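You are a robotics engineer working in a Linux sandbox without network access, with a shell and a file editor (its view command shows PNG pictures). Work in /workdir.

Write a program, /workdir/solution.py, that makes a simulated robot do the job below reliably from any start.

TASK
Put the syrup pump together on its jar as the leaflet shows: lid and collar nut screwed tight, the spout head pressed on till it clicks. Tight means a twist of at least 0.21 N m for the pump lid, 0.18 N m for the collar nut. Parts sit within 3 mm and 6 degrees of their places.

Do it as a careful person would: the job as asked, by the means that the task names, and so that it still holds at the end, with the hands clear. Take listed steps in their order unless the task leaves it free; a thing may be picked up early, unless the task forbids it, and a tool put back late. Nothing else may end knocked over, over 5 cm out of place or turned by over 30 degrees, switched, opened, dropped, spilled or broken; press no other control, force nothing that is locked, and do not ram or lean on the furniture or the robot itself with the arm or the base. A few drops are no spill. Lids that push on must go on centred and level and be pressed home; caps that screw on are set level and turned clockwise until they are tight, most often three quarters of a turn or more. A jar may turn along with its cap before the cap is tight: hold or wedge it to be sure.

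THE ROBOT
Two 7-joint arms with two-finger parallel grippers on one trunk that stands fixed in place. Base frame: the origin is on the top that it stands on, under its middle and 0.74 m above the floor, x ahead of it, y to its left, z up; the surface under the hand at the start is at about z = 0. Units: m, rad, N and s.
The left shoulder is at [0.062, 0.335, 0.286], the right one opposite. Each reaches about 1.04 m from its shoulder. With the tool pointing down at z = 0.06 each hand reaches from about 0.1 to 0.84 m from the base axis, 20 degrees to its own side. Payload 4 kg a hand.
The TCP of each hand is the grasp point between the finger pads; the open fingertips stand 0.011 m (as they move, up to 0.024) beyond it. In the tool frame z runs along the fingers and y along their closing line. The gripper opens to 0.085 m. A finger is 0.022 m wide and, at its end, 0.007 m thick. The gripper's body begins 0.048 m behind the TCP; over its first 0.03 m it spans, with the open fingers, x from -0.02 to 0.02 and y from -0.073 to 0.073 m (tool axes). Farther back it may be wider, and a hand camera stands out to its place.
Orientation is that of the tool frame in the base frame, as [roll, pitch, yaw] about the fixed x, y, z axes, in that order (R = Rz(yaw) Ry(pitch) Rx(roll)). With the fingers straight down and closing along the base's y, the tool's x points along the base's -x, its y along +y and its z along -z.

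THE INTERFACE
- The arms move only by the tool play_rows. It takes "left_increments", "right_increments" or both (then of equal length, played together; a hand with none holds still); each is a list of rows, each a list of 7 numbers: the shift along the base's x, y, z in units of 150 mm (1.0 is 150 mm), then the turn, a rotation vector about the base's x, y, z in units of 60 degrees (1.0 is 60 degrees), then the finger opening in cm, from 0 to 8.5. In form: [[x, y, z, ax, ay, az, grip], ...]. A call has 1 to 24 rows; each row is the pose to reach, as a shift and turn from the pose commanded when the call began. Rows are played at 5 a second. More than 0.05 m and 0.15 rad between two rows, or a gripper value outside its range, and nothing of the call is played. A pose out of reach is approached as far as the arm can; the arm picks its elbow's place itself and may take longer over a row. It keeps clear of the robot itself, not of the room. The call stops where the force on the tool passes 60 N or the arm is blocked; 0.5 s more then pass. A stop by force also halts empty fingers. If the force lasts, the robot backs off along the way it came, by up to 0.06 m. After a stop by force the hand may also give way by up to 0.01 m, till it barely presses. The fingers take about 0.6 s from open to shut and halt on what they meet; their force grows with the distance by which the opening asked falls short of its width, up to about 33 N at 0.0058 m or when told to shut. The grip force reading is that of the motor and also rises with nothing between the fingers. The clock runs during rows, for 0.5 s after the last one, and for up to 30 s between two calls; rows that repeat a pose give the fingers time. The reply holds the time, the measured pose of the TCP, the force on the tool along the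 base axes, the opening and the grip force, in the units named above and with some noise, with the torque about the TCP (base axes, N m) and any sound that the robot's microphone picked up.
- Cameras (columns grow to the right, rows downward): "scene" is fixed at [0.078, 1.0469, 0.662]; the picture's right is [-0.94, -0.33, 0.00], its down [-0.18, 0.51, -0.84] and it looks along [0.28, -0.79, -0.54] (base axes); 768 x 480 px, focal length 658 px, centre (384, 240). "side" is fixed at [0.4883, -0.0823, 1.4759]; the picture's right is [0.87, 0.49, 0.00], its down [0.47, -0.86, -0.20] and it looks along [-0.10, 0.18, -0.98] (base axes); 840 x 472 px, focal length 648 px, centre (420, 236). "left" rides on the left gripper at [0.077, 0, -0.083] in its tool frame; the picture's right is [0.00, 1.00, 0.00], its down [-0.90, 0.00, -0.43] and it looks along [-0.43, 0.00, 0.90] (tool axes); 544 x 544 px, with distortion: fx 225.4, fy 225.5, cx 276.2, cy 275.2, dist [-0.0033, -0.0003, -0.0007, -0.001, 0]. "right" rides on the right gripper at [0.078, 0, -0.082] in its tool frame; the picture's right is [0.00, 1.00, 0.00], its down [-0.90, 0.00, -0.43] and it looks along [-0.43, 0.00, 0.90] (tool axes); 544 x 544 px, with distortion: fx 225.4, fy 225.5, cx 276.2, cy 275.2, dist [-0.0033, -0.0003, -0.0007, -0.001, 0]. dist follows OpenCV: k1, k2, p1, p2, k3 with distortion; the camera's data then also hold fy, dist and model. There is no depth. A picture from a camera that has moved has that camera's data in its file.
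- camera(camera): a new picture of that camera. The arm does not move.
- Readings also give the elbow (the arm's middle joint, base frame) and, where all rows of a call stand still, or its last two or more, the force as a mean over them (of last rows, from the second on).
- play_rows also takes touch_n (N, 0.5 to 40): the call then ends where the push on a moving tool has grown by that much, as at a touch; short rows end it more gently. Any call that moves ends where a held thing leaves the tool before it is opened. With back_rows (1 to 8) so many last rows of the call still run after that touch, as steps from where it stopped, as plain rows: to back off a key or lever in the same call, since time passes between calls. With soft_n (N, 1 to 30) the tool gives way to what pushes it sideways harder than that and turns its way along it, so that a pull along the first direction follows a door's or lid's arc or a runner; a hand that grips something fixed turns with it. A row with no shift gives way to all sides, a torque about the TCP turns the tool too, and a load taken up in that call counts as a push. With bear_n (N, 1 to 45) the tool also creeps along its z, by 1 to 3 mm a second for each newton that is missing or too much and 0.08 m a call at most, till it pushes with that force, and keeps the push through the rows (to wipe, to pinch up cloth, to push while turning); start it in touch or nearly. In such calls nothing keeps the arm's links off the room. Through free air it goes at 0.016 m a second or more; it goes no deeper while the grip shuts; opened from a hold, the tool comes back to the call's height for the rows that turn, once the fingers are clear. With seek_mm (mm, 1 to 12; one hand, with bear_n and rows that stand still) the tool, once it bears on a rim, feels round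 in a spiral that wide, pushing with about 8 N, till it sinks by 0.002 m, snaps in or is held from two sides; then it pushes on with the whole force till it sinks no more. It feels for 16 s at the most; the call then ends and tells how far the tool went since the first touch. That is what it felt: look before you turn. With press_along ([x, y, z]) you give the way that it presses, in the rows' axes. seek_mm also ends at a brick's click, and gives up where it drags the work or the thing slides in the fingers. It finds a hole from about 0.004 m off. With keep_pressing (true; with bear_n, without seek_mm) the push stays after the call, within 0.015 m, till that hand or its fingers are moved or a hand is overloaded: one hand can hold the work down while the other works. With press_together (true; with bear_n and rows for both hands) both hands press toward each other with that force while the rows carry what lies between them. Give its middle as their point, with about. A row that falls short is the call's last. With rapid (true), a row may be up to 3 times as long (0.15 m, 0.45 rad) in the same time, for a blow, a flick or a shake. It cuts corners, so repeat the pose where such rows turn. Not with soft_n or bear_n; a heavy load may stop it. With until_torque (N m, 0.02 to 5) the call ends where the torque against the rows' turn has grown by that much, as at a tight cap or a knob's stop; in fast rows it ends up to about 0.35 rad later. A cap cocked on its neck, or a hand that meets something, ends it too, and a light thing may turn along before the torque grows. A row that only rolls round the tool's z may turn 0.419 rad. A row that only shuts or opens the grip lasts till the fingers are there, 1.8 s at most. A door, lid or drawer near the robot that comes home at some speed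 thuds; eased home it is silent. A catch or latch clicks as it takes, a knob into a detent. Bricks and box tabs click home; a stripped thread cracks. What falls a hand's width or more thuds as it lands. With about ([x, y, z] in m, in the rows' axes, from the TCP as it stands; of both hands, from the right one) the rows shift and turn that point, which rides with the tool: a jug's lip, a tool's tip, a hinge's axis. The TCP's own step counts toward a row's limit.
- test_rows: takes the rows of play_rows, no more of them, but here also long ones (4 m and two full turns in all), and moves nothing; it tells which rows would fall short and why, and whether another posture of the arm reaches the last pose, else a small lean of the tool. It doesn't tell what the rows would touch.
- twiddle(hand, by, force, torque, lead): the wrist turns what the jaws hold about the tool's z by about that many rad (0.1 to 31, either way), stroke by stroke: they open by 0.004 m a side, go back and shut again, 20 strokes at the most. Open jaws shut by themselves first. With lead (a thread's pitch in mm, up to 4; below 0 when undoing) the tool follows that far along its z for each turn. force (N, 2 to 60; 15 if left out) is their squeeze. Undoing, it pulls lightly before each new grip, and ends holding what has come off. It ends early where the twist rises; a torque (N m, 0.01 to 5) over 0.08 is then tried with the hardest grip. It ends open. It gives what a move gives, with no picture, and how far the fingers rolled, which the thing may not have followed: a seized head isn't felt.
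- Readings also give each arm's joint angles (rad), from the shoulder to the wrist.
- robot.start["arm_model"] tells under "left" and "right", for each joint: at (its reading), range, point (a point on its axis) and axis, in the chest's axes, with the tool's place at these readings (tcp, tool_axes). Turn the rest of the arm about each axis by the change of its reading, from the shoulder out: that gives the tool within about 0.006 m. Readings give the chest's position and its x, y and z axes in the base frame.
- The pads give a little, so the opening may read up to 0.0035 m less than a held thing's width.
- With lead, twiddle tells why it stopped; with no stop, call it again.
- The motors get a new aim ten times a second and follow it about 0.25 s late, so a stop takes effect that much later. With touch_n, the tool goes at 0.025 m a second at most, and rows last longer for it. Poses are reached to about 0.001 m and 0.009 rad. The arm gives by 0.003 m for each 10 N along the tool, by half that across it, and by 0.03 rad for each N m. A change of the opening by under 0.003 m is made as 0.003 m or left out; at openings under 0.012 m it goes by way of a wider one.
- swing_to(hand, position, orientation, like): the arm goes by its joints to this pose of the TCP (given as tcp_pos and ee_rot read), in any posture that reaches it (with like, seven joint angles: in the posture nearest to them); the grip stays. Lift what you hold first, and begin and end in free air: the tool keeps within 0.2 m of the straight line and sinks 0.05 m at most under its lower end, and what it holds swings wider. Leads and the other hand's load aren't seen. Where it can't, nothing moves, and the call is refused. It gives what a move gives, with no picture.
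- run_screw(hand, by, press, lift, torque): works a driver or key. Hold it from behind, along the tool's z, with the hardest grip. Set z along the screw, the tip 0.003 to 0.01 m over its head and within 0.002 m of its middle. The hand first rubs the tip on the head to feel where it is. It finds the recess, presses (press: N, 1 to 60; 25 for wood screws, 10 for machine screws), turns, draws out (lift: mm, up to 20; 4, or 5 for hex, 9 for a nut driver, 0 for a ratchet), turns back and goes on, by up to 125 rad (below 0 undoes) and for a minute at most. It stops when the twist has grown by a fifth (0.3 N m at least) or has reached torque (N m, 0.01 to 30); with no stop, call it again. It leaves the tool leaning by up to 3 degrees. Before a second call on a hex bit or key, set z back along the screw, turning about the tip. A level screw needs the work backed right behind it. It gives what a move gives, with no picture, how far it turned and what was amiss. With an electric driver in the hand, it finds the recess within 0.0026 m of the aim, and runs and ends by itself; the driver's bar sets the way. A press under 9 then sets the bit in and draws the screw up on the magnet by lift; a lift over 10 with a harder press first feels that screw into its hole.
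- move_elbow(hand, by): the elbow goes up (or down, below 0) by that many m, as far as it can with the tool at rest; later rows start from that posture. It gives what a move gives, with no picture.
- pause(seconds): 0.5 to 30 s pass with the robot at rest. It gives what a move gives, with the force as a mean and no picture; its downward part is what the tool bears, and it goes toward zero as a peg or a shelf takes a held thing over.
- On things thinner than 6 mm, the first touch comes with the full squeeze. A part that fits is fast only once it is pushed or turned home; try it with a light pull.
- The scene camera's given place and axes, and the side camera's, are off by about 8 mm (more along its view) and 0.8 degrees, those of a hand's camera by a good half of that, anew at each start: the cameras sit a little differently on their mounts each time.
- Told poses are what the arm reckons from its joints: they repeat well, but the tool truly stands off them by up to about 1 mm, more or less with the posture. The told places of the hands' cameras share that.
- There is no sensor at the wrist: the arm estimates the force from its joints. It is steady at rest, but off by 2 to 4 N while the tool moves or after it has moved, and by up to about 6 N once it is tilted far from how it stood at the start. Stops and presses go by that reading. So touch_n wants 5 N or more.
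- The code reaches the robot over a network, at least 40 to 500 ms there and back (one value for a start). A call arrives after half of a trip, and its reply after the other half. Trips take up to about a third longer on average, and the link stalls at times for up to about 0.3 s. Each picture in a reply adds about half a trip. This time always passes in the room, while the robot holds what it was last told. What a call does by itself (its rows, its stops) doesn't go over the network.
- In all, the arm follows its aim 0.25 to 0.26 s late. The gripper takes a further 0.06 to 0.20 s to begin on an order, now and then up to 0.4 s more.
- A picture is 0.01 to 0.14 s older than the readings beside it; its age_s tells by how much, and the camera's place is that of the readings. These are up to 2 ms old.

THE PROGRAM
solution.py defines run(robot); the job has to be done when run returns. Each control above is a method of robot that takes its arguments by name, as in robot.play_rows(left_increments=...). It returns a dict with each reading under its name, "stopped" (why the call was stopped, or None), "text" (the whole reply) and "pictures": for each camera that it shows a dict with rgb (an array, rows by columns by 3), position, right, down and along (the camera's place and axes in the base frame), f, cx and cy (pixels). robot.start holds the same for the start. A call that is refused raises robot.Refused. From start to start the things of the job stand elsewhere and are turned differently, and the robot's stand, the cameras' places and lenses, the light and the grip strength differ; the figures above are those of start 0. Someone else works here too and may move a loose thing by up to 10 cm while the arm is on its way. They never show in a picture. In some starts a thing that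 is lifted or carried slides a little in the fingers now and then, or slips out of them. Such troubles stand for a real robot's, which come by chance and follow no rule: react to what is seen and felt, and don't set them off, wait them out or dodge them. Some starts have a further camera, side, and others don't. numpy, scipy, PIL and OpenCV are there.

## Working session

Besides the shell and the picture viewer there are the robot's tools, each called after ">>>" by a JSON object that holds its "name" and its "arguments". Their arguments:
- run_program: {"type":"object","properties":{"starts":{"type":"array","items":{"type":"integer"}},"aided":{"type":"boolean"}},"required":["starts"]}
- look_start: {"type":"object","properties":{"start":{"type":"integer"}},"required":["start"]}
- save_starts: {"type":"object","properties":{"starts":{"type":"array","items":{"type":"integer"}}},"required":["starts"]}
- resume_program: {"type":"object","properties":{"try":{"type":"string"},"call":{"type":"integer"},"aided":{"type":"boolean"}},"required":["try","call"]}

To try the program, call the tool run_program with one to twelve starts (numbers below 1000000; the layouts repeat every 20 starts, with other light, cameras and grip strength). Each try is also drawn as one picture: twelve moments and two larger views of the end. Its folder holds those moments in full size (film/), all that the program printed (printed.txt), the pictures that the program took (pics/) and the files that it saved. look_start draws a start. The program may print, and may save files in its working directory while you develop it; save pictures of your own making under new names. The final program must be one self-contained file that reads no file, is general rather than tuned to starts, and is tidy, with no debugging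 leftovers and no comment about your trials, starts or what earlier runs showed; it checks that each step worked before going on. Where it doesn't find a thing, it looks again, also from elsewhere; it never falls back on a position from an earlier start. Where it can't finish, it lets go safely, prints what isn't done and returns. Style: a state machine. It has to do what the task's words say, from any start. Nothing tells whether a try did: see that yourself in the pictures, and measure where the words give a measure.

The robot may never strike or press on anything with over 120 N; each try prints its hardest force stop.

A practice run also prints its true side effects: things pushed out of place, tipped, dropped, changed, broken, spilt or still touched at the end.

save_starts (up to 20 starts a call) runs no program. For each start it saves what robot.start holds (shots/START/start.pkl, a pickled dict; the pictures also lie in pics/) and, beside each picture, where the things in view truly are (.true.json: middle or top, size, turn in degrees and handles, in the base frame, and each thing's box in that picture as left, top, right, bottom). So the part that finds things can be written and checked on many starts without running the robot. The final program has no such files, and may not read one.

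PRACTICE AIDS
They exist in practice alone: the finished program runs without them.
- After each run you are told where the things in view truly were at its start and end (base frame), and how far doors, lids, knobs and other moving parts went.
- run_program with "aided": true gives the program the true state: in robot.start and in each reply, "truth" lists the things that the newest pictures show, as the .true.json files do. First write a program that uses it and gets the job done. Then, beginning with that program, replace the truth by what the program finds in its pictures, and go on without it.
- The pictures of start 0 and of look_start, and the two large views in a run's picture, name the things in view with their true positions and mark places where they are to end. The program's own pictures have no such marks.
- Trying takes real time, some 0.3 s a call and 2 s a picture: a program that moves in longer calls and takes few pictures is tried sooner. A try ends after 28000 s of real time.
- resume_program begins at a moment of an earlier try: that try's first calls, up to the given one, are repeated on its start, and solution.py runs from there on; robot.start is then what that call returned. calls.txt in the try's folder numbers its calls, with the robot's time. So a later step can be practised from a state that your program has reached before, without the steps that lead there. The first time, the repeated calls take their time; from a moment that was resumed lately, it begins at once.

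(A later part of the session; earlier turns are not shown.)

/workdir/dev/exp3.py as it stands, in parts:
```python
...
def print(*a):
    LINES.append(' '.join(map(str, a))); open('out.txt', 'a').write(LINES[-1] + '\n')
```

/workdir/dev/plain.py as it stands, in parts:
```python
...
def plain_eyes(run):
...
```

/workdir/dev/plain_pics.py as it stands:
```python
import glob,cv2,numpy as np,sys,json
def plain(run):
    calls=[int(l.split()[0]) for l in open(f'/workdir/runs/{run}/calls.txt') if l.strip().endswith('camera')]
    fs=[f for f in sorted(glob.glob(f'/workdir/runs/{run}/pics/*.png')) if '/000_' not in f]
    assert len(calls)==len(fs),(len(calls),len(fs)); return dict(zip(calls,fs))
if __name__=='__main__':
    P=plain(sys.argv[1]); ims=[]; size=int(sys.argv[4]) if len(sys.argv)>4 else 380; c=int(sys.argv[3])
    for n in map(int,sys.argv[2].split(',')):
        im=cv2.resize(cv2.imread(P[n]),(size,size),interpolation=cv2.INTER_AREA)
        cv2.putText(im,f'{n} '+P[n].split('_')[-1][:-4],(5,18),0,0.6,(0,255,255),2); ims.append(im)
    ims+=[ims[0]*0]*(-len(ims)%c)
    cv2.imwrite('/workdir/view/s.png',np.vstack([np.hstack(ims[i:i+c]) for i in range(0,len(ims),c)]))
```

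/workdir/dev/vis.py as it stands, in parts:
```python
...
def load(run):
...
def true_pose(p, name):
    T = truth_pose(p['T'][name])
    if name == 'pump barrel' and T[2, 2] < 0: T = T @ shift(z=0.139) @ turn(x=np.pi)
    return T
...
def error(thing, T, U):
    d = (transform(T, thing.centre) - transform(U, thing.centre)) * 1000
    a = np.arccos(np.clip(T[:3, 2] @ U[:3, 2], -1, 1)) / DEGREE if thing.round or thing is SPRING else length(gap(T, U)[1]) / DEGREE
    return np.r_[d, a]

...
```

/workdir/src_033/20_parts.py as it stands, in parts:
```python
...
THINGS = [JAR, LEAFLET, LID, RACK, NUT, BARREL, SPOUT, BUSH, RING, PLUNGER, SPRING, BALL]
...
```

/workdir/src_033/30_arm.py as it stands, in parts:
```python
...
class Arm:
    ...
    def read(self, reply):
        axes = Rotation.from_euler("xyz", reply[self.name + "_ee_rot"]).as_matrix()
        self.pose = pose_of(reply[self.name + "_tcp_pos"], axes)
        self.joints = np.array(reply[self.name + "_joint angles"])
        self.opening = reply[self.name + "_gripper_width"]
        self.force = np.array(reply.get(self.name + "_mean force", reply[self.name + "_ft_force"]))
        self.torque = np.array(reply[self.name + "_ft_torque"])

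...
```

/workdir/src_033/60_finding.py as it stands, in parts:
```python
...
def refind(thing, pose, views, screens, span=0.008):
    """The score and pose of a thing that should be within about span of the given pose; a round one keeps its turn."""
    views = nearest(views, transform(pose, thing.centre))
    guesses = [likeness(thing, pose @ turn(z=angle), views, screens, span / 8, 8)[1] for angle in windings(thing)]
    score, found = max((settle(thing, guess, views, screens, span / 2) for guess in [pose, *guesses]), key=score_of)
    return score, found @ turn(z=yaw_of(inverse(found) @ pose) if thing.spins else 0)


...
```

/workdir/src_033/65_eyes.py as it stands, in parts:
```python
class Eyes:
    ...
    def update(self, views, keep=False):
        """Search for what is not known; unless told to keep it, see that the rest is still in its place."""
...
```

View /workdir/view/s.png

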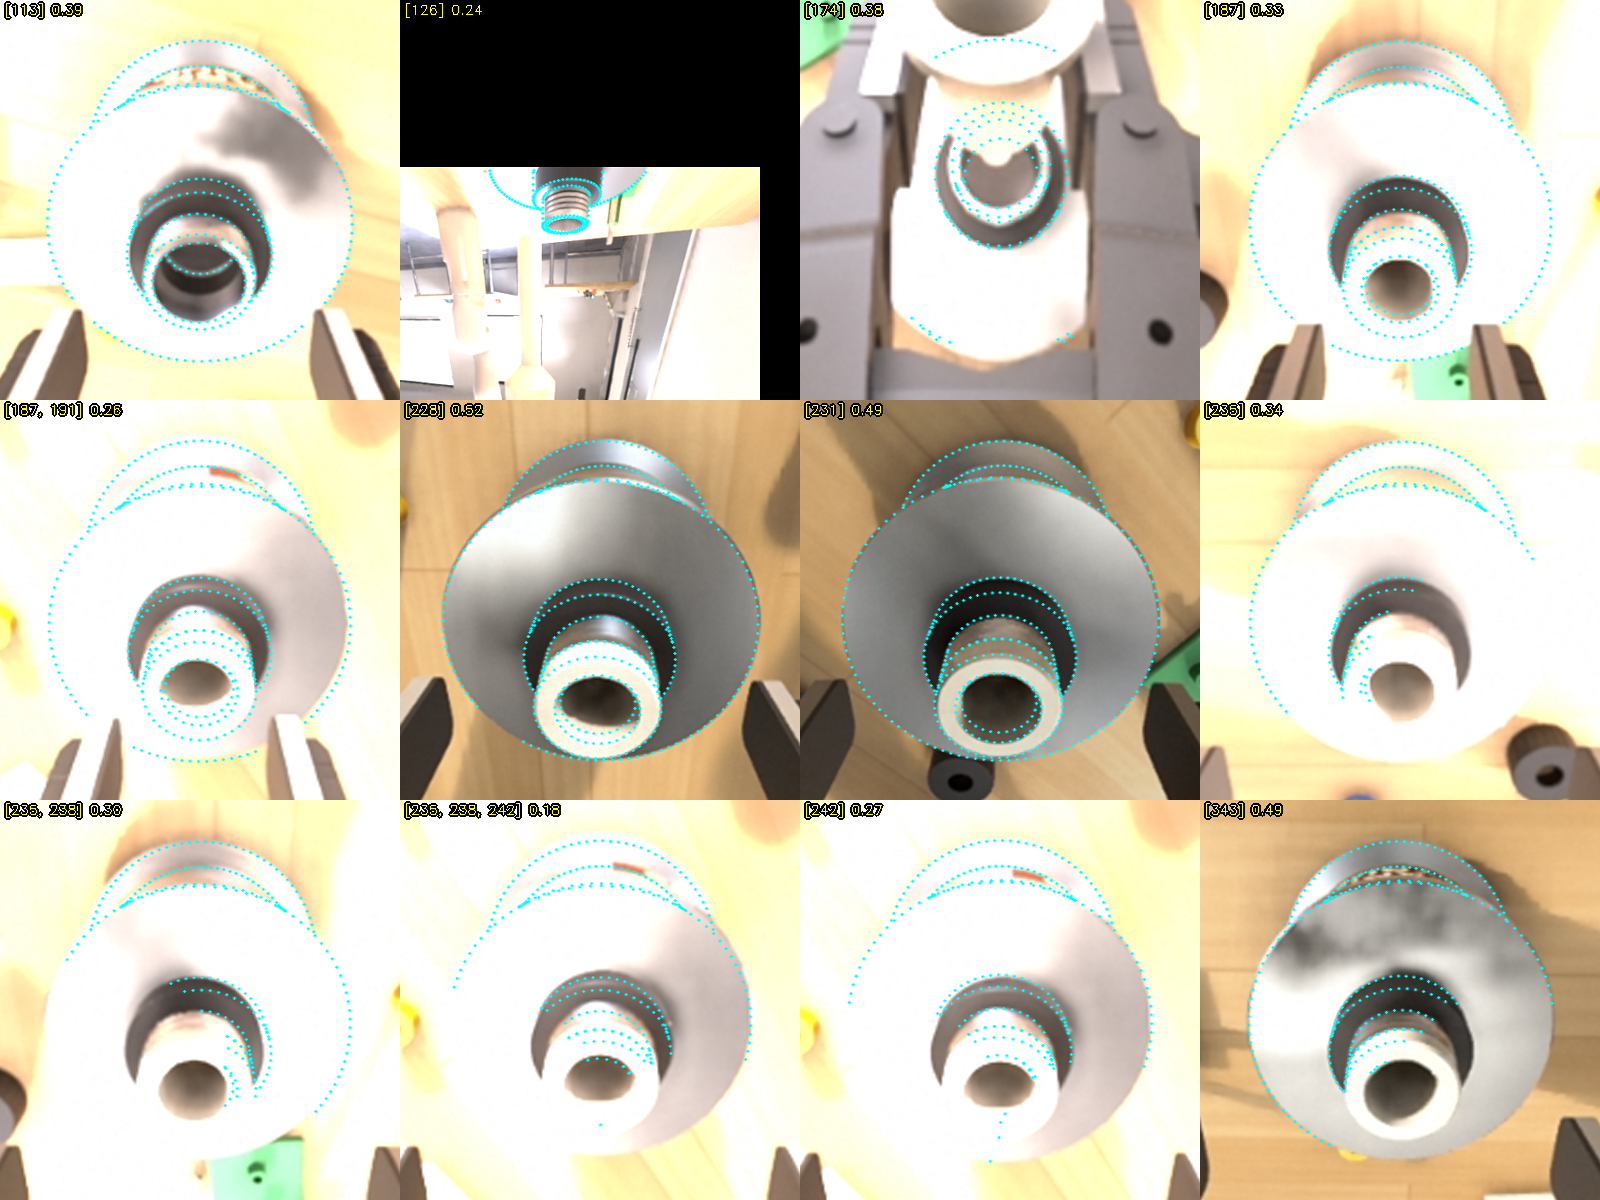

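```bash
cd /workdir && export OMP_NUM_THREADS=1 && cat > dev/t_expo.py <<'E'
import glob, cv2, numpy as np, json, os
seen = {}
for d in sorted(glob.glob('/workdir/runs/0*_start*')):
    n = int(d.split('start')[1])
    for cam in ('left', 'right'):
        fs = [f for f in sorted(glob.glob(f'{d}/pics/*_{cam}.png')) if '/000_' not in f][:4]
        if len(fs) < 4 or (n, cam) in seen: continue
        if not all(abs(json.load(open(f[:-4] + '.json'))['position'][2] - 0.444) < 0.01 for f in fs): continue
        ims = np.array([cv2.imread(f)[120:340, 160:390] for f in fs]).reshape(-1, 3)
        seen[n, cam] = (np.median(ims, axis=0)[::-1], (ims.min(axis=1) > 245).mean(), (np.sort(ims, axis=1)[:, 1] > 248).mean(), os.path.basename(d))
rows = sorted(seen.items(), key=lambda kv: -kv[1][0].sum())
print(len(rows), 'cameras')
for k, v in rows[:22] + rows[-8:]: print(k, v[0], '%.2f %.2f' % v[1:3], v[3])
g = np.array([v[0][1] for v in seen.values()]); print(np.percentile(g, [1, 5, 25, 50, 75, 90, 95, 99]))
E
python3 dev/t_expo.py; python3 dev/plain_pics.py 034_start196 17,20,23,26,50,53,116,119,164,167,5,8 4 400; cp view/s.png view/s196.png; cat runs/034_start196/pics/000_left.json
```

```text
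124 cameras
(196, 'left') [255. 254. 194.] 0.14 0.63 034_start196
(168, 'left') [244. 203. 157.] 0.05 0.05 030_start168
(175, 'right') [226. 195. 149.] 0.01 0.01 031_start175
(151, 'right') [228. 191. 148.] 0.01 0.02 027_start151
(176, 'left') [233. 186. 141.] 0.03 0.03 031_start176
(169, 'right') [209. 192. 154.] 0.00 0.00 030_start169
(172, 'left') [224. 186. 137.] 0.00 0.00 031_start172
(174, 'left') [235. 182. 130.] 0.00 0.01 031_start174
(180, 'right') [208. 187. 150.] 0.01 0.01 031_start180
(161, 'left') [222. 183. 138.] 0.01 0.01 027_start161
(201, 'left') [221. 180. 140.] 0.01 0.01 034_start201
(134, 'right') [228. 181. 130.] 0.00 0.00 026_start134
(158, 'right') [219. 180. 134.] 0.00 0.00 030_start158
(151, 'left') [218. 177. 137.] 0.03 0.03 027_start151
(181, 'left') [212. 176. 141.] 0.01 0.00 031_start181
(153, 'left') [213. 179. 136.] 0.00 0.00 027_start153
(155, 'right') [218. 182. 128.] 0.01 0.01 027_start155
(174, 'right') [225. 177. 126.] 0.00 0.00 031_start174
(162, 'left') [214. 178. 134.] 0.00 0.00 027_start162
(188, 'right') [208. 180. 136.] 0.01 0.01 033_start188
(191, 'left') [211. 176. 131.] 0.04 0.04 033_start191
(203, 'right') [215. 171. 128.] 0.00 0.00 034_start203
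(182, 'right') [173. 135.  94.] 0.00 0.00 031_start182
(187, 'left') [165. 132.  99.] 0.00 0.00 033_start187
(178, 'left') [166. 130.  93.] 0.00 0.00 031_start178
(192, 'right') [158. 131.  98.] 0.00 0.00 033_start192
(172, 'right') [141. 130. 104.] 0.00 0.00 031_start172
(152, 'right') [149. 124.  94.] 0.00 0.00 027_start152
(183, 'right') [152. 122.  87.] 0.00 0.00 031_start183
(152, 'left') [130. 105.  79.] 0.00 0.00 027_start152
[122.46 132.45 149.   161.   171.   180.   186.   201.16]
{"position": [0.3636, 0.1335, 0.4136], "right": [-0.002, 1.0, 0.0009], "down": [0.9034, 0.0015, 0.4289], "along": [0.4289, 0.0017, -0.9034], "f": 225.4, "cx": 276.2, "cy": 275.2, "fy": 225.5, "dist": [-0.0033, -0.0003, -0.0007, -0.001, 0], "model": "radial", "age_s": 0.034}
```

View /workdir/view/s196.png

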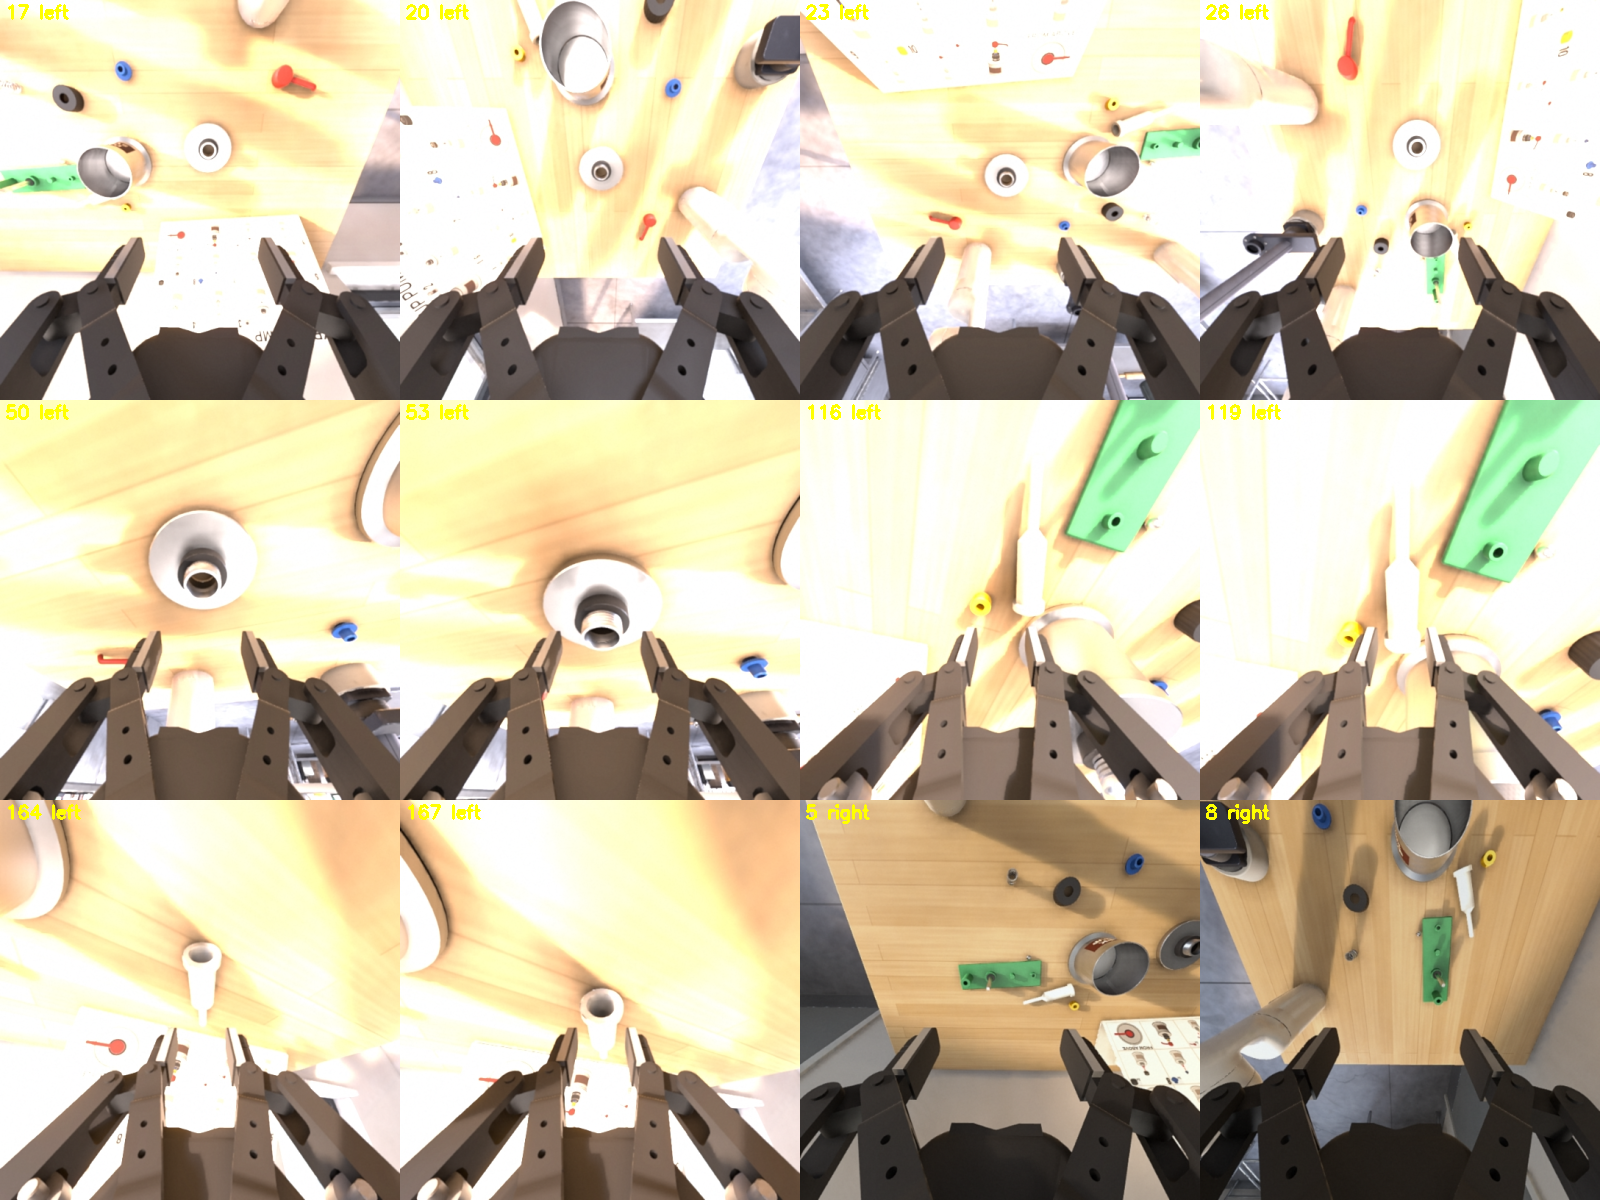

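```bash
cd /workdir && export OMP_NUM_THREADS=1 && python3 - <<'E'
import cv2, numpy as np, glob
ims=[]
for run,cam in (('034_start196','left'),('034_start196','right'),('030_start168','left'),('027_start152','left')):
    fs=sorted(glob.glob(f'runs/{run}/pics/*_{cam}.png'))
    col=[]
    for f in fs[:2]:
        im=cv2.imread(f); print(run,cam,f[-13:],im.mean().round(1),np.percentile(im.max(axis=2),[50,90,99]))
        im=cv2.resize(im,(380,380),interpolation=cv2.INTER_AREA); cv2.putText(im,run[-3:]+' '+f.split('/')[-1],(5,18),0,0.6,(255,0,0),2); col.append(im)
    ims.append(np.vstack(col))
cv2.imwrite('view/s.png',np.hstack(ims))
E
cat > dev/t_196b.py <<'E'
exec(open('/workdir/dev/vis.py').read()); exec(open('/workdir/dev/plain.py').read())
calls, eyes, looks = plain_eyes('034_start196'); W = eyes.world
T = {t['name']: t for c in ('scene', 'side', 'left', 'right') for t in (lambda j: j if isinstance(j, list) else j.get('things', j.get('truth')))(json.load(open(f'/workdir/shots/196/pics/000_{c}.true.json')))}
V = looks([5, 8, 11, 14, 17, 20, 23, 26]); eyes.update(V); print(W.top, W.walls)
for th in THINGS:
    print(th.name, 'MISSING' if th not in W.poses else ('%.2f' % eyes.refind(th, V)[0], error(th, W.poses[th], true_pose(dict(T=T), th.name)) if th.name in T else ''))
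E
python3 dev/t_196b.py; cat dev/t_survey2.py; cat dev/drop.py; cat dev/common.py
```

```text
034_start196 left /000_left.png 201.8 [255. 255. 255.]
034_start196 left /021_left.png 196.4 [255. 255. 255.]
034_start196 right 000_right.png 137.4 [176. 246. 255.]
034_start196 right 006_right.png 124.1 [157. 229. 251.]
030_start168 left /000_left.png 158.1 [213. 255. 255.]
030_start168 left /021_left.png 148.8 [207. 252. 255.]
027_start152 left /000_left.png 77.3 [ 94. 137. 153.]
027_start152 left /018_left.png 78.3 [ 96. 141. 155.]
[[-0.1  -0.59]
 [ 0.78  0.66]] [(array([1, 0, 0]), 0.6), (array([ 0, -1,  0]), 0.45)]
syrup jar ('0.90', array([ 0.49, -0.22, -0.62,  0.  ]))
leaflet MISSING
pump lid ('0.90', array([ 0.88,  0.26, -0.62,  0.  ]))
drain rack ('1.02', array([ 0.85, -0.88, -0.18,  0.48]))
collar nut ('1.12', array([-0.05, -0.12, -0.59,  0.  ]))
pump barrel ('1.02', array([ 0.84, -0.25,  1.03,  0.61]))
spout head ('0.81', array([-0.29,  0.94, -0.05,  0.3 ]))
guide bush ('0.94', array([-0.61,  0.21, -0.54,  0.  ]))
portion ring ('0.90', array([ 1.32, -0.4 , -0.02,  0.  ]))
pump plunger ('1.00', array([ 0.5 , -0.65, -0.24,  0.  ]))
pump spring ('0.88', array([-1.24, -0.64, -0.86,  0.  ]))
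valve ball ('0.76', array([-2.12, -0.83, -0.01,  0.  ]))
exec(open('/workdir/dev/vis.py').read())
runs = sorted(os.path.basename(d) for a in sys.argv[2:] for d in glob.glob(f'/workdir/runs/{a}*'))
for run in runs[int(sys.argv[1])::2]:
    P,eyes,look=eyes_for(run); d0=eyes.finds; seen={}
    def finds(th,V):
        for L in d0(th,V): seen.setdefault(th,[]).append(max([eyes.discount(th,f,0.06)[0] for f in L],default=0)); yield L
    eyes.finds=finds
    for gi,S in enumerate(groups(P,'survey')[:int(os.environ.get('NS',6))]):
        V=[look(p) for p in S]; TT={}; seen.clear()
        for p in S: TT.update(p['T'])
        W=eyes.world
        if gi: set_world(W,S[0])
        t0=time.time(); eyes.update(V); out=[]
        for th in THINGS:
            if th in W.stacked: continue
            sc=max(seen.get(th,[0])); nm=th.name.split()[-1][:4]
            if th not in W.poses:
                out.append(f'{nm} {sc:.2f} MISSING'+('(unseen)' if th.name not in TT else f"(hunch {min([1000*length(h-TT[th.name]['centre']) for h in eyes.hunches],default=-1):.0f})")); continue
            T=W.poses[th]; e=np.zeros(4)
            if th.name in TT:
                U=true_pose(dict(T=TT),th.name); e=error(th,T,U)
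                if TT[th.name]['tilt'] and th is not BALL: e[:3]=1000*(transform(T,UP*th.height/2)-transform(U,UP*th.height/2)); e[3]=min(abs(lean_of(T)/DEGREE-TT[th.name]['tilt']),abs(180-lean_of(T)/DEGREE-TT[th.name]['tilt']))
            if th is RACK or th is JAR or th is BALL: e[3]=0
            if length(e[:3])>4+8*(th is LEAFLET) or e[3]>7: out.append(f"{nm} {sc:.2f} BAD{e.round()} lean {lean_of(T)/DEGREE:.0f}")
            elif sc<0.8: out.append(f'{nm} {sc:.2f}')
        print(run[4:],gi,round(time.time()-t0),' '.join(out),flush=True)


# ---- practice: let parts go on the way, to try the recovery
_plain_dev_job = dev_job
def dev_job(robot):
    job = _plain_dev_job(robot); rig = job.rig; play = rig.play
    rng = np.random.default_rng(int(robot.start['pictures']['left']['rgb'].sum()))
    weights = np.array([3, 2, 0.7, 2, 2, 3, 3, 1.5, 3]); todo = set(rng.choice(9, DROPS, replace=False, p=weights / weights.sum()))
    def dropping(arm, path, **options):
        if job.spy.tag.startswith('align') and len(arm.load) and len(path) > 4 and not options and STEPS.index(job.plan.part) in todo:
            todo.discard(STEPS.index(job.plan.part)); k = int(rng.integers(1, min(len(path), 20) - 1))
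            offset, rotation = gap(arm.aim, np.asarray(path[:k + 2]))
            grips = [0] * k + [min(8.5, 100 * arm.opening + 1.2)] * 2
            rig.call('play_rows', **{arm.name + '_increments': np.column_stack([offset / 0.15, rotation / (60 * DEGREE), grips]).tolist()})
            arm.aim, arm.aim_readings = arm.pose, 0
            reply = play(arm, [arm.aim] * 2)[1]
            note(f'      PRACTICE DROP {job.plan.part.name} row {k}/{len(path)} at {arm.pose[:3, 3] * 1000}')
            return False, dict(reply, stopped='practice drop')
        return play(arm, path, **options)
    rig.play = dropping
    return job
DROPS = 2
MAX_SETBACKS = 5


import pickle, time
PARTS = {p.name: p for p in THINGS}
def truth_pose(t):
    part = PARTS.get(t['name']); yaw = t['yaw'] * DEGREE; tilt = t['tilt'] * DEGREE
    R = turn(z=yaw) @ turn(x=tilt) if t['name'] != 'valve ball' else np.eye(4)
    off = shift(z=-t['size'][2] / 2)
    if part is SPOUT: off = off @ shift(x=-0.032)
    return shift(*t['centre']) @ R @ off
STD = ('clock','_tcp_pos','_ee_rot','_ft_force','_ft_torque','_gripper_width','_grip_force','_joint angles','_elbow','chest','joints allow','mean force','stops so far','taken')
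class Spy:
    """Wraps the robot: logs every call."""
    def __init__(s, robot, strip=False):
        s.robot = robot; s.Refused = robot.Refused; s.start = robot.start; s.log = []; s.n = 0; s.tag = ''; s.last = robot.start
        s.truth = {t['name']: t for t in robot.start.get('truth', [])}
        s.log.append(dict(n=0, call='start', tag='', args={}, reply=robot.start))
    def __getattr__(s, name):
        f = getattr(s.robot, name)
        def g(**kw):
            s.n += 1
            try: r = f(**kw)
            except s.Refused as e:
                print('   #%d refused %s %s' % (s.n, name, e)); raise
            if 'clock' in r: s.last = r
            if name == 'camera': s.truth.update({t['name']: t for t in r.get('truth', [])})
            s.log.append(dict(n=s.n, call=name, tag=s.tag, args=kw, reply=r))
            ex = [l for l in r['text'].split('\n') if not any(k in l.split(':')[0] for k in STD)]
            if ex: print('   #%d %s: %s' % (s.n, name, ' | '.join(ex)))
            return r
        return g
    def st(s, arm):
        l = s.last; h = arm.name
        return f"#{s.n} t={l['clock']} p={l[h+'_tcp_pos']} yaw={l[h+'_ee_rot'][2]} q7={l[h+'_joint angles'][6]} F={l[h+'_ft_force']} T={l[h+'_ft_torque']} w={l[h+'_gripper_width']} g={l[h+'_grip_force']}"
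    def save(s): pickle.dump(s.log, open('log.pkl', 'wb'))
```

View /workdir/view/s.png

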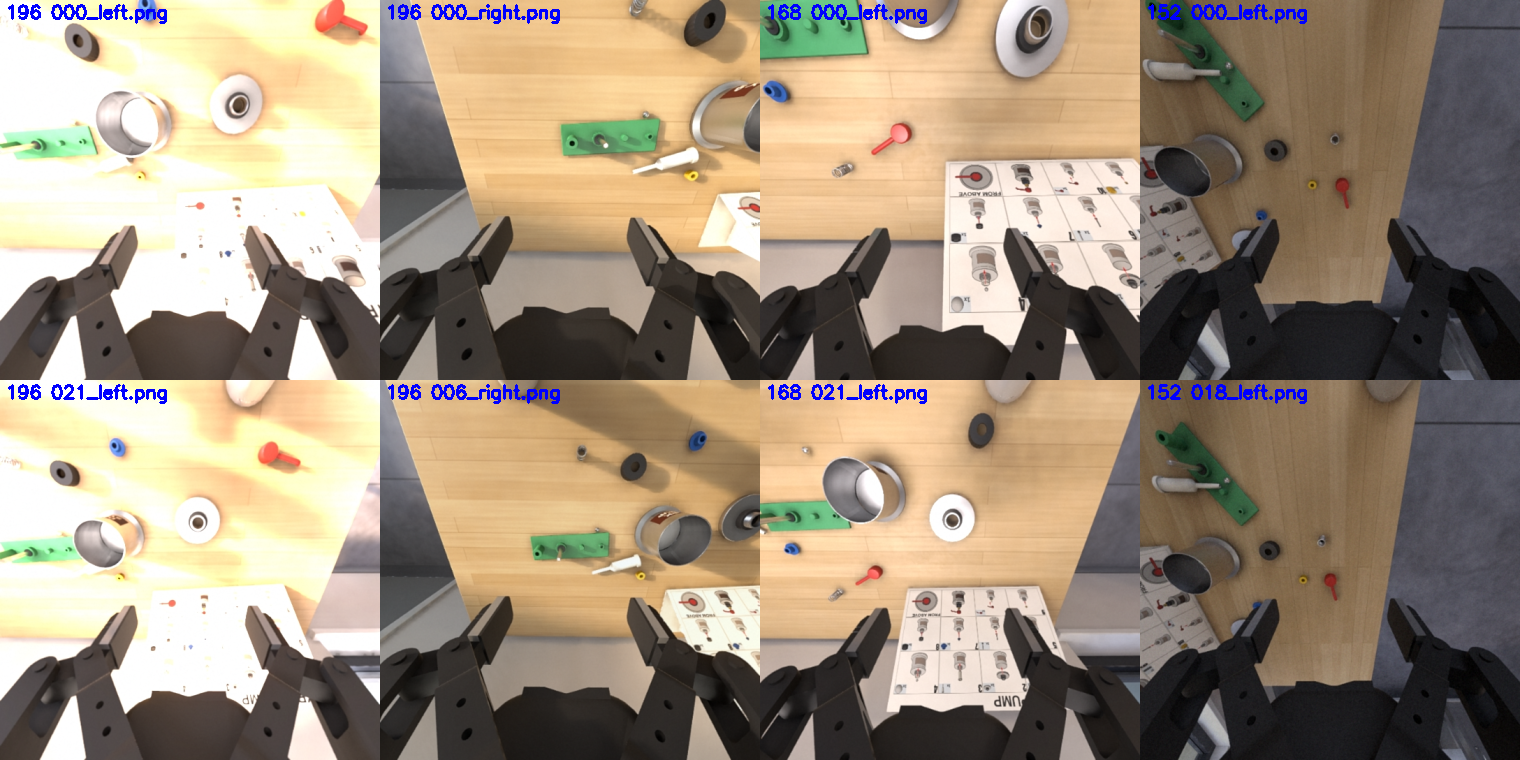

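>>> {"name": "save_starts", "arguments": {"starts": [300,301,302,303,304,305,306,307,308,309,310,311,312,313,314,315,316,317,318,319]}}

```text
shots/300: start.pkl, pics/000_scene.true.json, pics/000_right.true.json, pics/000_left.true.json, pics/000_side.true.json
shots/301: start.pkl, pics/000_scene.true.json, pics/000_right.true.json, pics/000_left.true.json, pics/000_side.true.json
shots/302: start.pkl, pics/000_scene.true.json, pics/000_right.true.json, pics/000_left.true.json, pics/000_side.true.json
shots/303: start.pkl, pics/000_scene.true.json, pics/000_right.true.json, pics/000_left.true.json, pics/000_side.true.json
shots/304: start.pkl, pics/000_scene.true.json, pics/000_right.true.json, pics/000_left.true.json, pics/000_side.true.json
shots/305: start.pkl, pics/000_scene.true.json, pics/000_right.true.json, pics/000_left.true.json, pics/000_side.true.json
shots/306: start.pkl, pics/000_scene.true.json, pics/000_right.true.json, pics/000_left.true.json, pics/000_side.true.json
shots/307: start.pkl, pics/000_scene.true.json, pics/000_right.true.json, pics/000_left.true.json, pics/000_side.true.json
shots/308: start.pkl, pics/000_scene.true.json, pics/000_right.true.json, pics/000_left.true.json, pics/000_side.true.json
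shots/309: start.pkl, pics/000_scene.true.json, pics/000_right.true.json, pics/000_left.true.json, pics/000_side.true.json
shots/310: start.pkl, pics/000_scene.true.json, pics/000_right.true.json, pics/000_left.true.json, pics/000_side.true.json
shots/311: start.pkl, pics/000_scene.true.json, pics/000_right.true.json, pics/000_left.true.json, pics/000_side.true.json
shots/312: start.pkl, pics/000_scene.true.json, pics/000_right.true.json, pics/000_left.true.json, pics/000_side.true.json
shots/313: start.pkl, pics/000_scene.true.json, pics/000_right.true.json, pics/000_left.true.json, pics/000_side.true.json
shots/314: start.pkl, pics/000_scene.true.json, pics/000_right.true.json, pics/000_left.true.json, pics/000_side.true.json
shots/315: start.pkl, pics/000_scene.true.json, pics/000_right.true.json, pics/000_left.true.json, pics/000_side.true.json
shots/316: start.pkl, pics/000_scene.true.json, pics/000_right.true.json, pics/000_left.true.json, pics/000_side.true.json
shots/317: start.pkl, pics/000_scene.true.json, pics/000_right.true.json, pics/000_left.true.json, pics/000_side.true.json
shots/318: start.pkl, pics/000_scene.true.json, pics/000_right.true.json, pics/000_left.true.json, pics/000_side.true.json
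shots/319: start.pkl, pics/000_scene.true.json, pics/000_right.true.json, pics/000_left.true.json, pics/000_side.true.json
```

>>> {"name": "save_starts", "arguments": {"starts": [320,321,322,323,324,325,326,327,328,329,330,331,332,333,334,335,336,337,338,339]}}

```text
shots/320: start.pkl, pics/000_scene.true.json, pics/000_right.true.json, pics/000_left.true.json, pics/000_side.true.json
shots/321: start.pkl, pics/000_scene.true.json, pics/000_right.true.json, pics/000_left.true.json, pics/000_side.true.json
shots/322: start.pkl, pics/000_scene.true.json, pics/000_right.true.json, pics/000_left.true.json, pics/000_side.true.json
shots/323: start.pkl, pics/000_scene.true.json, pics/000_right.true.json, pics/000_left.true.json, pics/000_side.true.json
shots/324: start.pkl, pics/000_scene.true.json, pics/000_right.true.json, pics/000_left.true.json, pics/000_side.true.json
shots/325: start.pkl, pics/000_scene.true.json, pics/000_right.true.json, pics/000_left.true.json, pics/000_side.true.json
shots/326: start.pkl, pics/000_scene.true.json, pics/000_right.true.json, pics/000_left.true.json, pics/000_side.true.json
shots/327: start.pkl, pics/000_scene.true.json, pics/000_right.true.json, pics/000_left.true.json, pics/000_side.true.json
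shots/328: start.pkl, pics/000_scene.true.json, pics/000_right.true.json, pics/000_left.true.json, pics/000_side.true.json
shots/329: start.pkl, pics/000_scene.true.json, pics/000_right.true.json, pics/000_left.true.json, pics/000_side.true.json
shots/330: start.pkl, pics/000_scene.true.json, pics/000_right.true.json, pics/000_left.true.json, pics/000_side.true.json
shots/331: start.pkl, pics/000_scene.true.json, pics/000_right.true.json, pics/000_left.true.json, pics/000_side.true.json
shots/332: start.pkl, pics/000_scene.true.json, pics/000_right.true.json, pics/000_left.true.json, pics/000_side.true.json
shots/333: start.pkl, pics/000_scene.true.json, pics/000_right.true.json, pics/000_left.true.json, pics/000_side.true.json
shots/334: start.pkl, pics/000_scene.true.json, pics/000_right.true.json, pics/000_left.true.json, pics/000_side.true.json
shots/335: start.pkl, pics/000_scene.true.json, pics/000_right.true.json, pics/000_left.true.json, pics/000_side.true.json
shots/336: start.pkl, pics/000_scene.true.json, pics/000_right.true.json, pics/000_left.true.json, pics/000_side.true.json
shots/337: start.pkl, pics/000_scene.true.json, pics/000_right.true.json, pics/000_left.true.json, pics/000_side.true.json
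shots/338: start.pkl, pics/000_scene.true.json, pics/000_right.true.json, pics/000_left.true.json, pics/000_side.true.json
shots/339: start.pkl, pics/000_scene.true.json, pics/000_right.true.json, pics/000_left.true.json, pics/000_side.true.json
```

>>> {"name": "save_starts", "arguments": {"starts": [340,341,342,343,344,345,346,347,348,349,350,351,352,353,354,355,356,357,358,359]}}

```text
shots/340: start.pkl, pics/000_scene.true.json, pics/000_right.true.json, pics/000_left.true.json, pics/000_side.true.json
shots/341: start.pkl, pics/000_scene.true.json, pics/000_right.true.json, pics/000_left.true.json, pics/000_side.true.json
shots/342: start.pkl, pics/000_scene.true.json, pics/000_right.true.json, pics/000_left.true.json, pics/000_side.true.json
shots/343: start.pkl, pics/000_scene.true.json, pics/000_right.true.json, pics/000_left.true.json, pics/000_side.true.json
shots/344: start.pkl, pics/000_scene.true.json, pics/000_right.true.json, pics/000_left.true.json, pics/000_side.true.json
shots/345: start.pkl, pics/000_scene.true.json, pics/000_right.true.json, pics/000_left.true.json, pics/000_side.true.json
shots/346: start.pkl, pics/000_scene.true.json, pics/000_right.true.json, pics/000_left.true.json, pics/000_side.true.json
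shots/347: start.pkl, pics/000_scene.true.json, pics/000_right.true.json, pics/000_left.true.json, pics/000_side.true.json
shots/348: start.pkl, pics/000_scene.true.json, pics/000_right.true.json, pics/000_left.true.json, pics/000_side.true.json
shots/349: start.pkl, pics/000_scene.true.json, pics/000_right.true.json, pics/000_left.true.json, pics/000_side.true.json
shots/350: start.pkl, pics/000_scene.true.json, pics/000_right.true.json, pics/000_left.true.json, pics/000_side.true.json
shots/351: start.pkl, pics/000_scene.true.json, pics/000_right.true.json, pics/000_left.true.json, pics/000_side.true.json
shots/352: start.pkl, pics/000_scene.true.json, pics/000_right.true.json, pics/000_left.true.json, pics/000_side.true.json
shots/353: start.pkl, pics/000_scene.true.json, pics/000_right.true.json, pics/000_left.true.json, pics/000_side.true.json
shots/354: start.pkl, pics/000_scene.true.json, pics/000_right.true.json, pics/000_left.true.json, pics/000_side.true.json
shots/355: start.pkl, pics/000_scene.true.json, pics/000_right.true.json, pics/000_left.true.json, pics/000_side.true.json
shots/356: start.pkl, pics/000_scene.true.json, pics/000_right.true.json, pics/000_left.true.json, pics/000_side.true.json
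shots/357: start.pkl, pics/000_scene.true.json, pics/000_right.true.json, pics/000_left.true.json, pics/000_side.true.json
shots/358: start.pkl, pics/000_scene.true.json, pics/000_right.true.json, pics/000_left.true.json, pics/000_side.true.json
shots/359: start.pkl, pics/000_scene.true.json, pics/000_right.true.json, pics/000_left.true.json, pics/000_side.true.json
```

>>> {"name": "save_starts", "arguments": {"starts": [360,361,362,363,364,365,366,367,368,369,370,371,372,373,374,375,376,377,378,379]}}

```text
shots/360: start.pkl, pics/000_scene.true.json, pics/000_right.true.json, pics/000_left.true.json, pics/000_side.true.json
shots/361: start.pkl, pics/000_scene.true.json, pics/000_right.true.json, pics/000_left.true.json, pics/000_side.true.json
shots/362: start.pkl, pics/000_scene.true.json, pics/000_right.true.json, pics/000_left.true.json, pics/000_side.true.json
shots/363: start.pkl, pics/000_scene.true.json, pics/000_right.true.json, pics/000_left.true.json, pics/000_side.true.json
shots/364: start.pkl, pics/000_scene.true.json, pics/000_right.true.json, pics/000_left.true.json, pics/000_side.true.json
shots/365: start.pkl, pics/000_scene.true.json, pics/000_right.true.json, pics/000_left.true.json, pics/000_side.true.json
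shots/366: start.pkl, pics/000_scene.true.json, pics/000_right.true.json, pics/000_left.true.json, pics/000_side.true.json
shots/367: start.pkl, pics/000_scene.true.json, pics/000_right.true.json, pics/000_left.true.json, pics/000_side.true.json
shots/368: start.pkl, pics/000_scene.true.json, pics/000_right.true.json, pics/000_left.true.json, pics/000_side.true.json
shots/369: start.pkl, pics/000_scene.true.json, pics/000_right.true.json, pics/000_left.true.json, pics/000_side.true.json
shots/370: start.pkl, pics/000_scene.true.json, pics/000_right.true.json, pics/000_left.true.json, pics/000_side.true.json
shots/371: start.pkl, pics/000_scene.true.json, pics/000_right.true.json, pics/000_left.true.json, pics/000_side.true.json
shots/372: start.pkl, pics/000_scene.true.json, pics/000_right.true.json, pics/000_left.true.json, pics/000_side.true.json
shots/373: start.pkl, pics/000_scene.true.json, pics/000_right.true.json, pics/000_left.true.json, pics/000_side.true.json
shots/374: start.pkl, pics/000_scene.true.json, pics/000_right.true.json, pics/000_left.true.json, pics/000_side.true.json
shots/375: start.pkl, pics/000_scene.true.json, pics/000_right.true.json, pics/000_left.true.json, pics/000_side.true.json
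shots/376: start.pkl, pics/000_scene.true.json, pics/000_right.true.json, pics/000_left.true.json, pics/000_side.true.json
shots/377: start.pkl, pics/000_scene.true.json, pics/000_right.true.json, pics/000_left.true.json, pics/000_side.true.json
shots/378: start.pkl, pics/000_scene.true.json, pics/000_right.true.json, pics/000_left.true.json, pics/000_side.true.json
shots/379: start.pkl, pics/000_scene.true.json, pics/000_right.true.json, pics/000_left.true.json, pics/000_side.true.json
```

```bash
cd /workdir && cat > dev/t_expo2.py <<'E'
import glob, cv2, numpy as np
rows = []
for f in glob.glob('/workdir/shots/*/pics/000_left.png') + glob.glob('/workdir/shots/*/pics/000_right.png') + glob.glob('/workdir/runs/*/pics/000_left.png') + glob.glob('/workdir/runs/*/pics/000_right.png'):
    n = int(f.split('/')[3].split('start')[-1]); im = cv2.imread(f)[20:330, 60:480].reshape(-1, 3)[:, ::-1].astype(float)
    wood = im[(im[:, 0] - im[:, 2] > 0.15 * im[:, 0]) | (im.min(axis=1) > 235)]
    if len(wood) > 5000: rows.append((n, f.split('_')[-1][:-4], tuple(np.median(wood, axis=0).astype(int).tolist()), round(float((np.sort(wood, axis=1)[:, 1] > 248).mean()), 2)))
rows = sorted({r[:2]: r for r in rows}.values(), key=lambda r: -r[2][1]); print(len(rows))
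for r in rows[:14] + rows[-8:]: print(r)
E
python3 dev/t_expo2.py
```

```text
324
(196, 'left', (255, 255, 214), 0.73)
(362, 'left', (255, 228, 169), 0.07)
(373, 'left', (255, 223, 166), 0.01)
(8, 'right', (247, 211, 161), 0.02)
(351, 'right', (254, 211, 161), 0.02)
(302, 'left', (250, 210, 157), 0.01)
(13, 'left', (255, 209, 147), 0.0)
(19, 'right', (247, 207, 162), 0.03)
(312, 'left', (238, 204, 160), 0.01)
(300, 'left', (244, 203, 152), 0.02)
(175, 'right', (232, 200, 153), 0.03)
(196, 'right', (240, 196, 138), 0.01)
(168, 'left', (235, 194, 149), 0.01)
(332, 'left', (229, 193, 148), 0.0)
(350, 'left', (156, 126, 91), 0.0)
(341, 'right', (149, 126, 94), 0.0)
(5, 'right', (152, 125, 91), 0.0)
(320, 'right', (152, 125, 90), 0.0)
(364, 'left', (151, 124, 88), 0.0)
(378, 'right', (170, 118, 75), 0.0)
(152, 'left', (127, 104, 76), 0.0)
(3, 'left', (115, 87, 60), 0.0)
```

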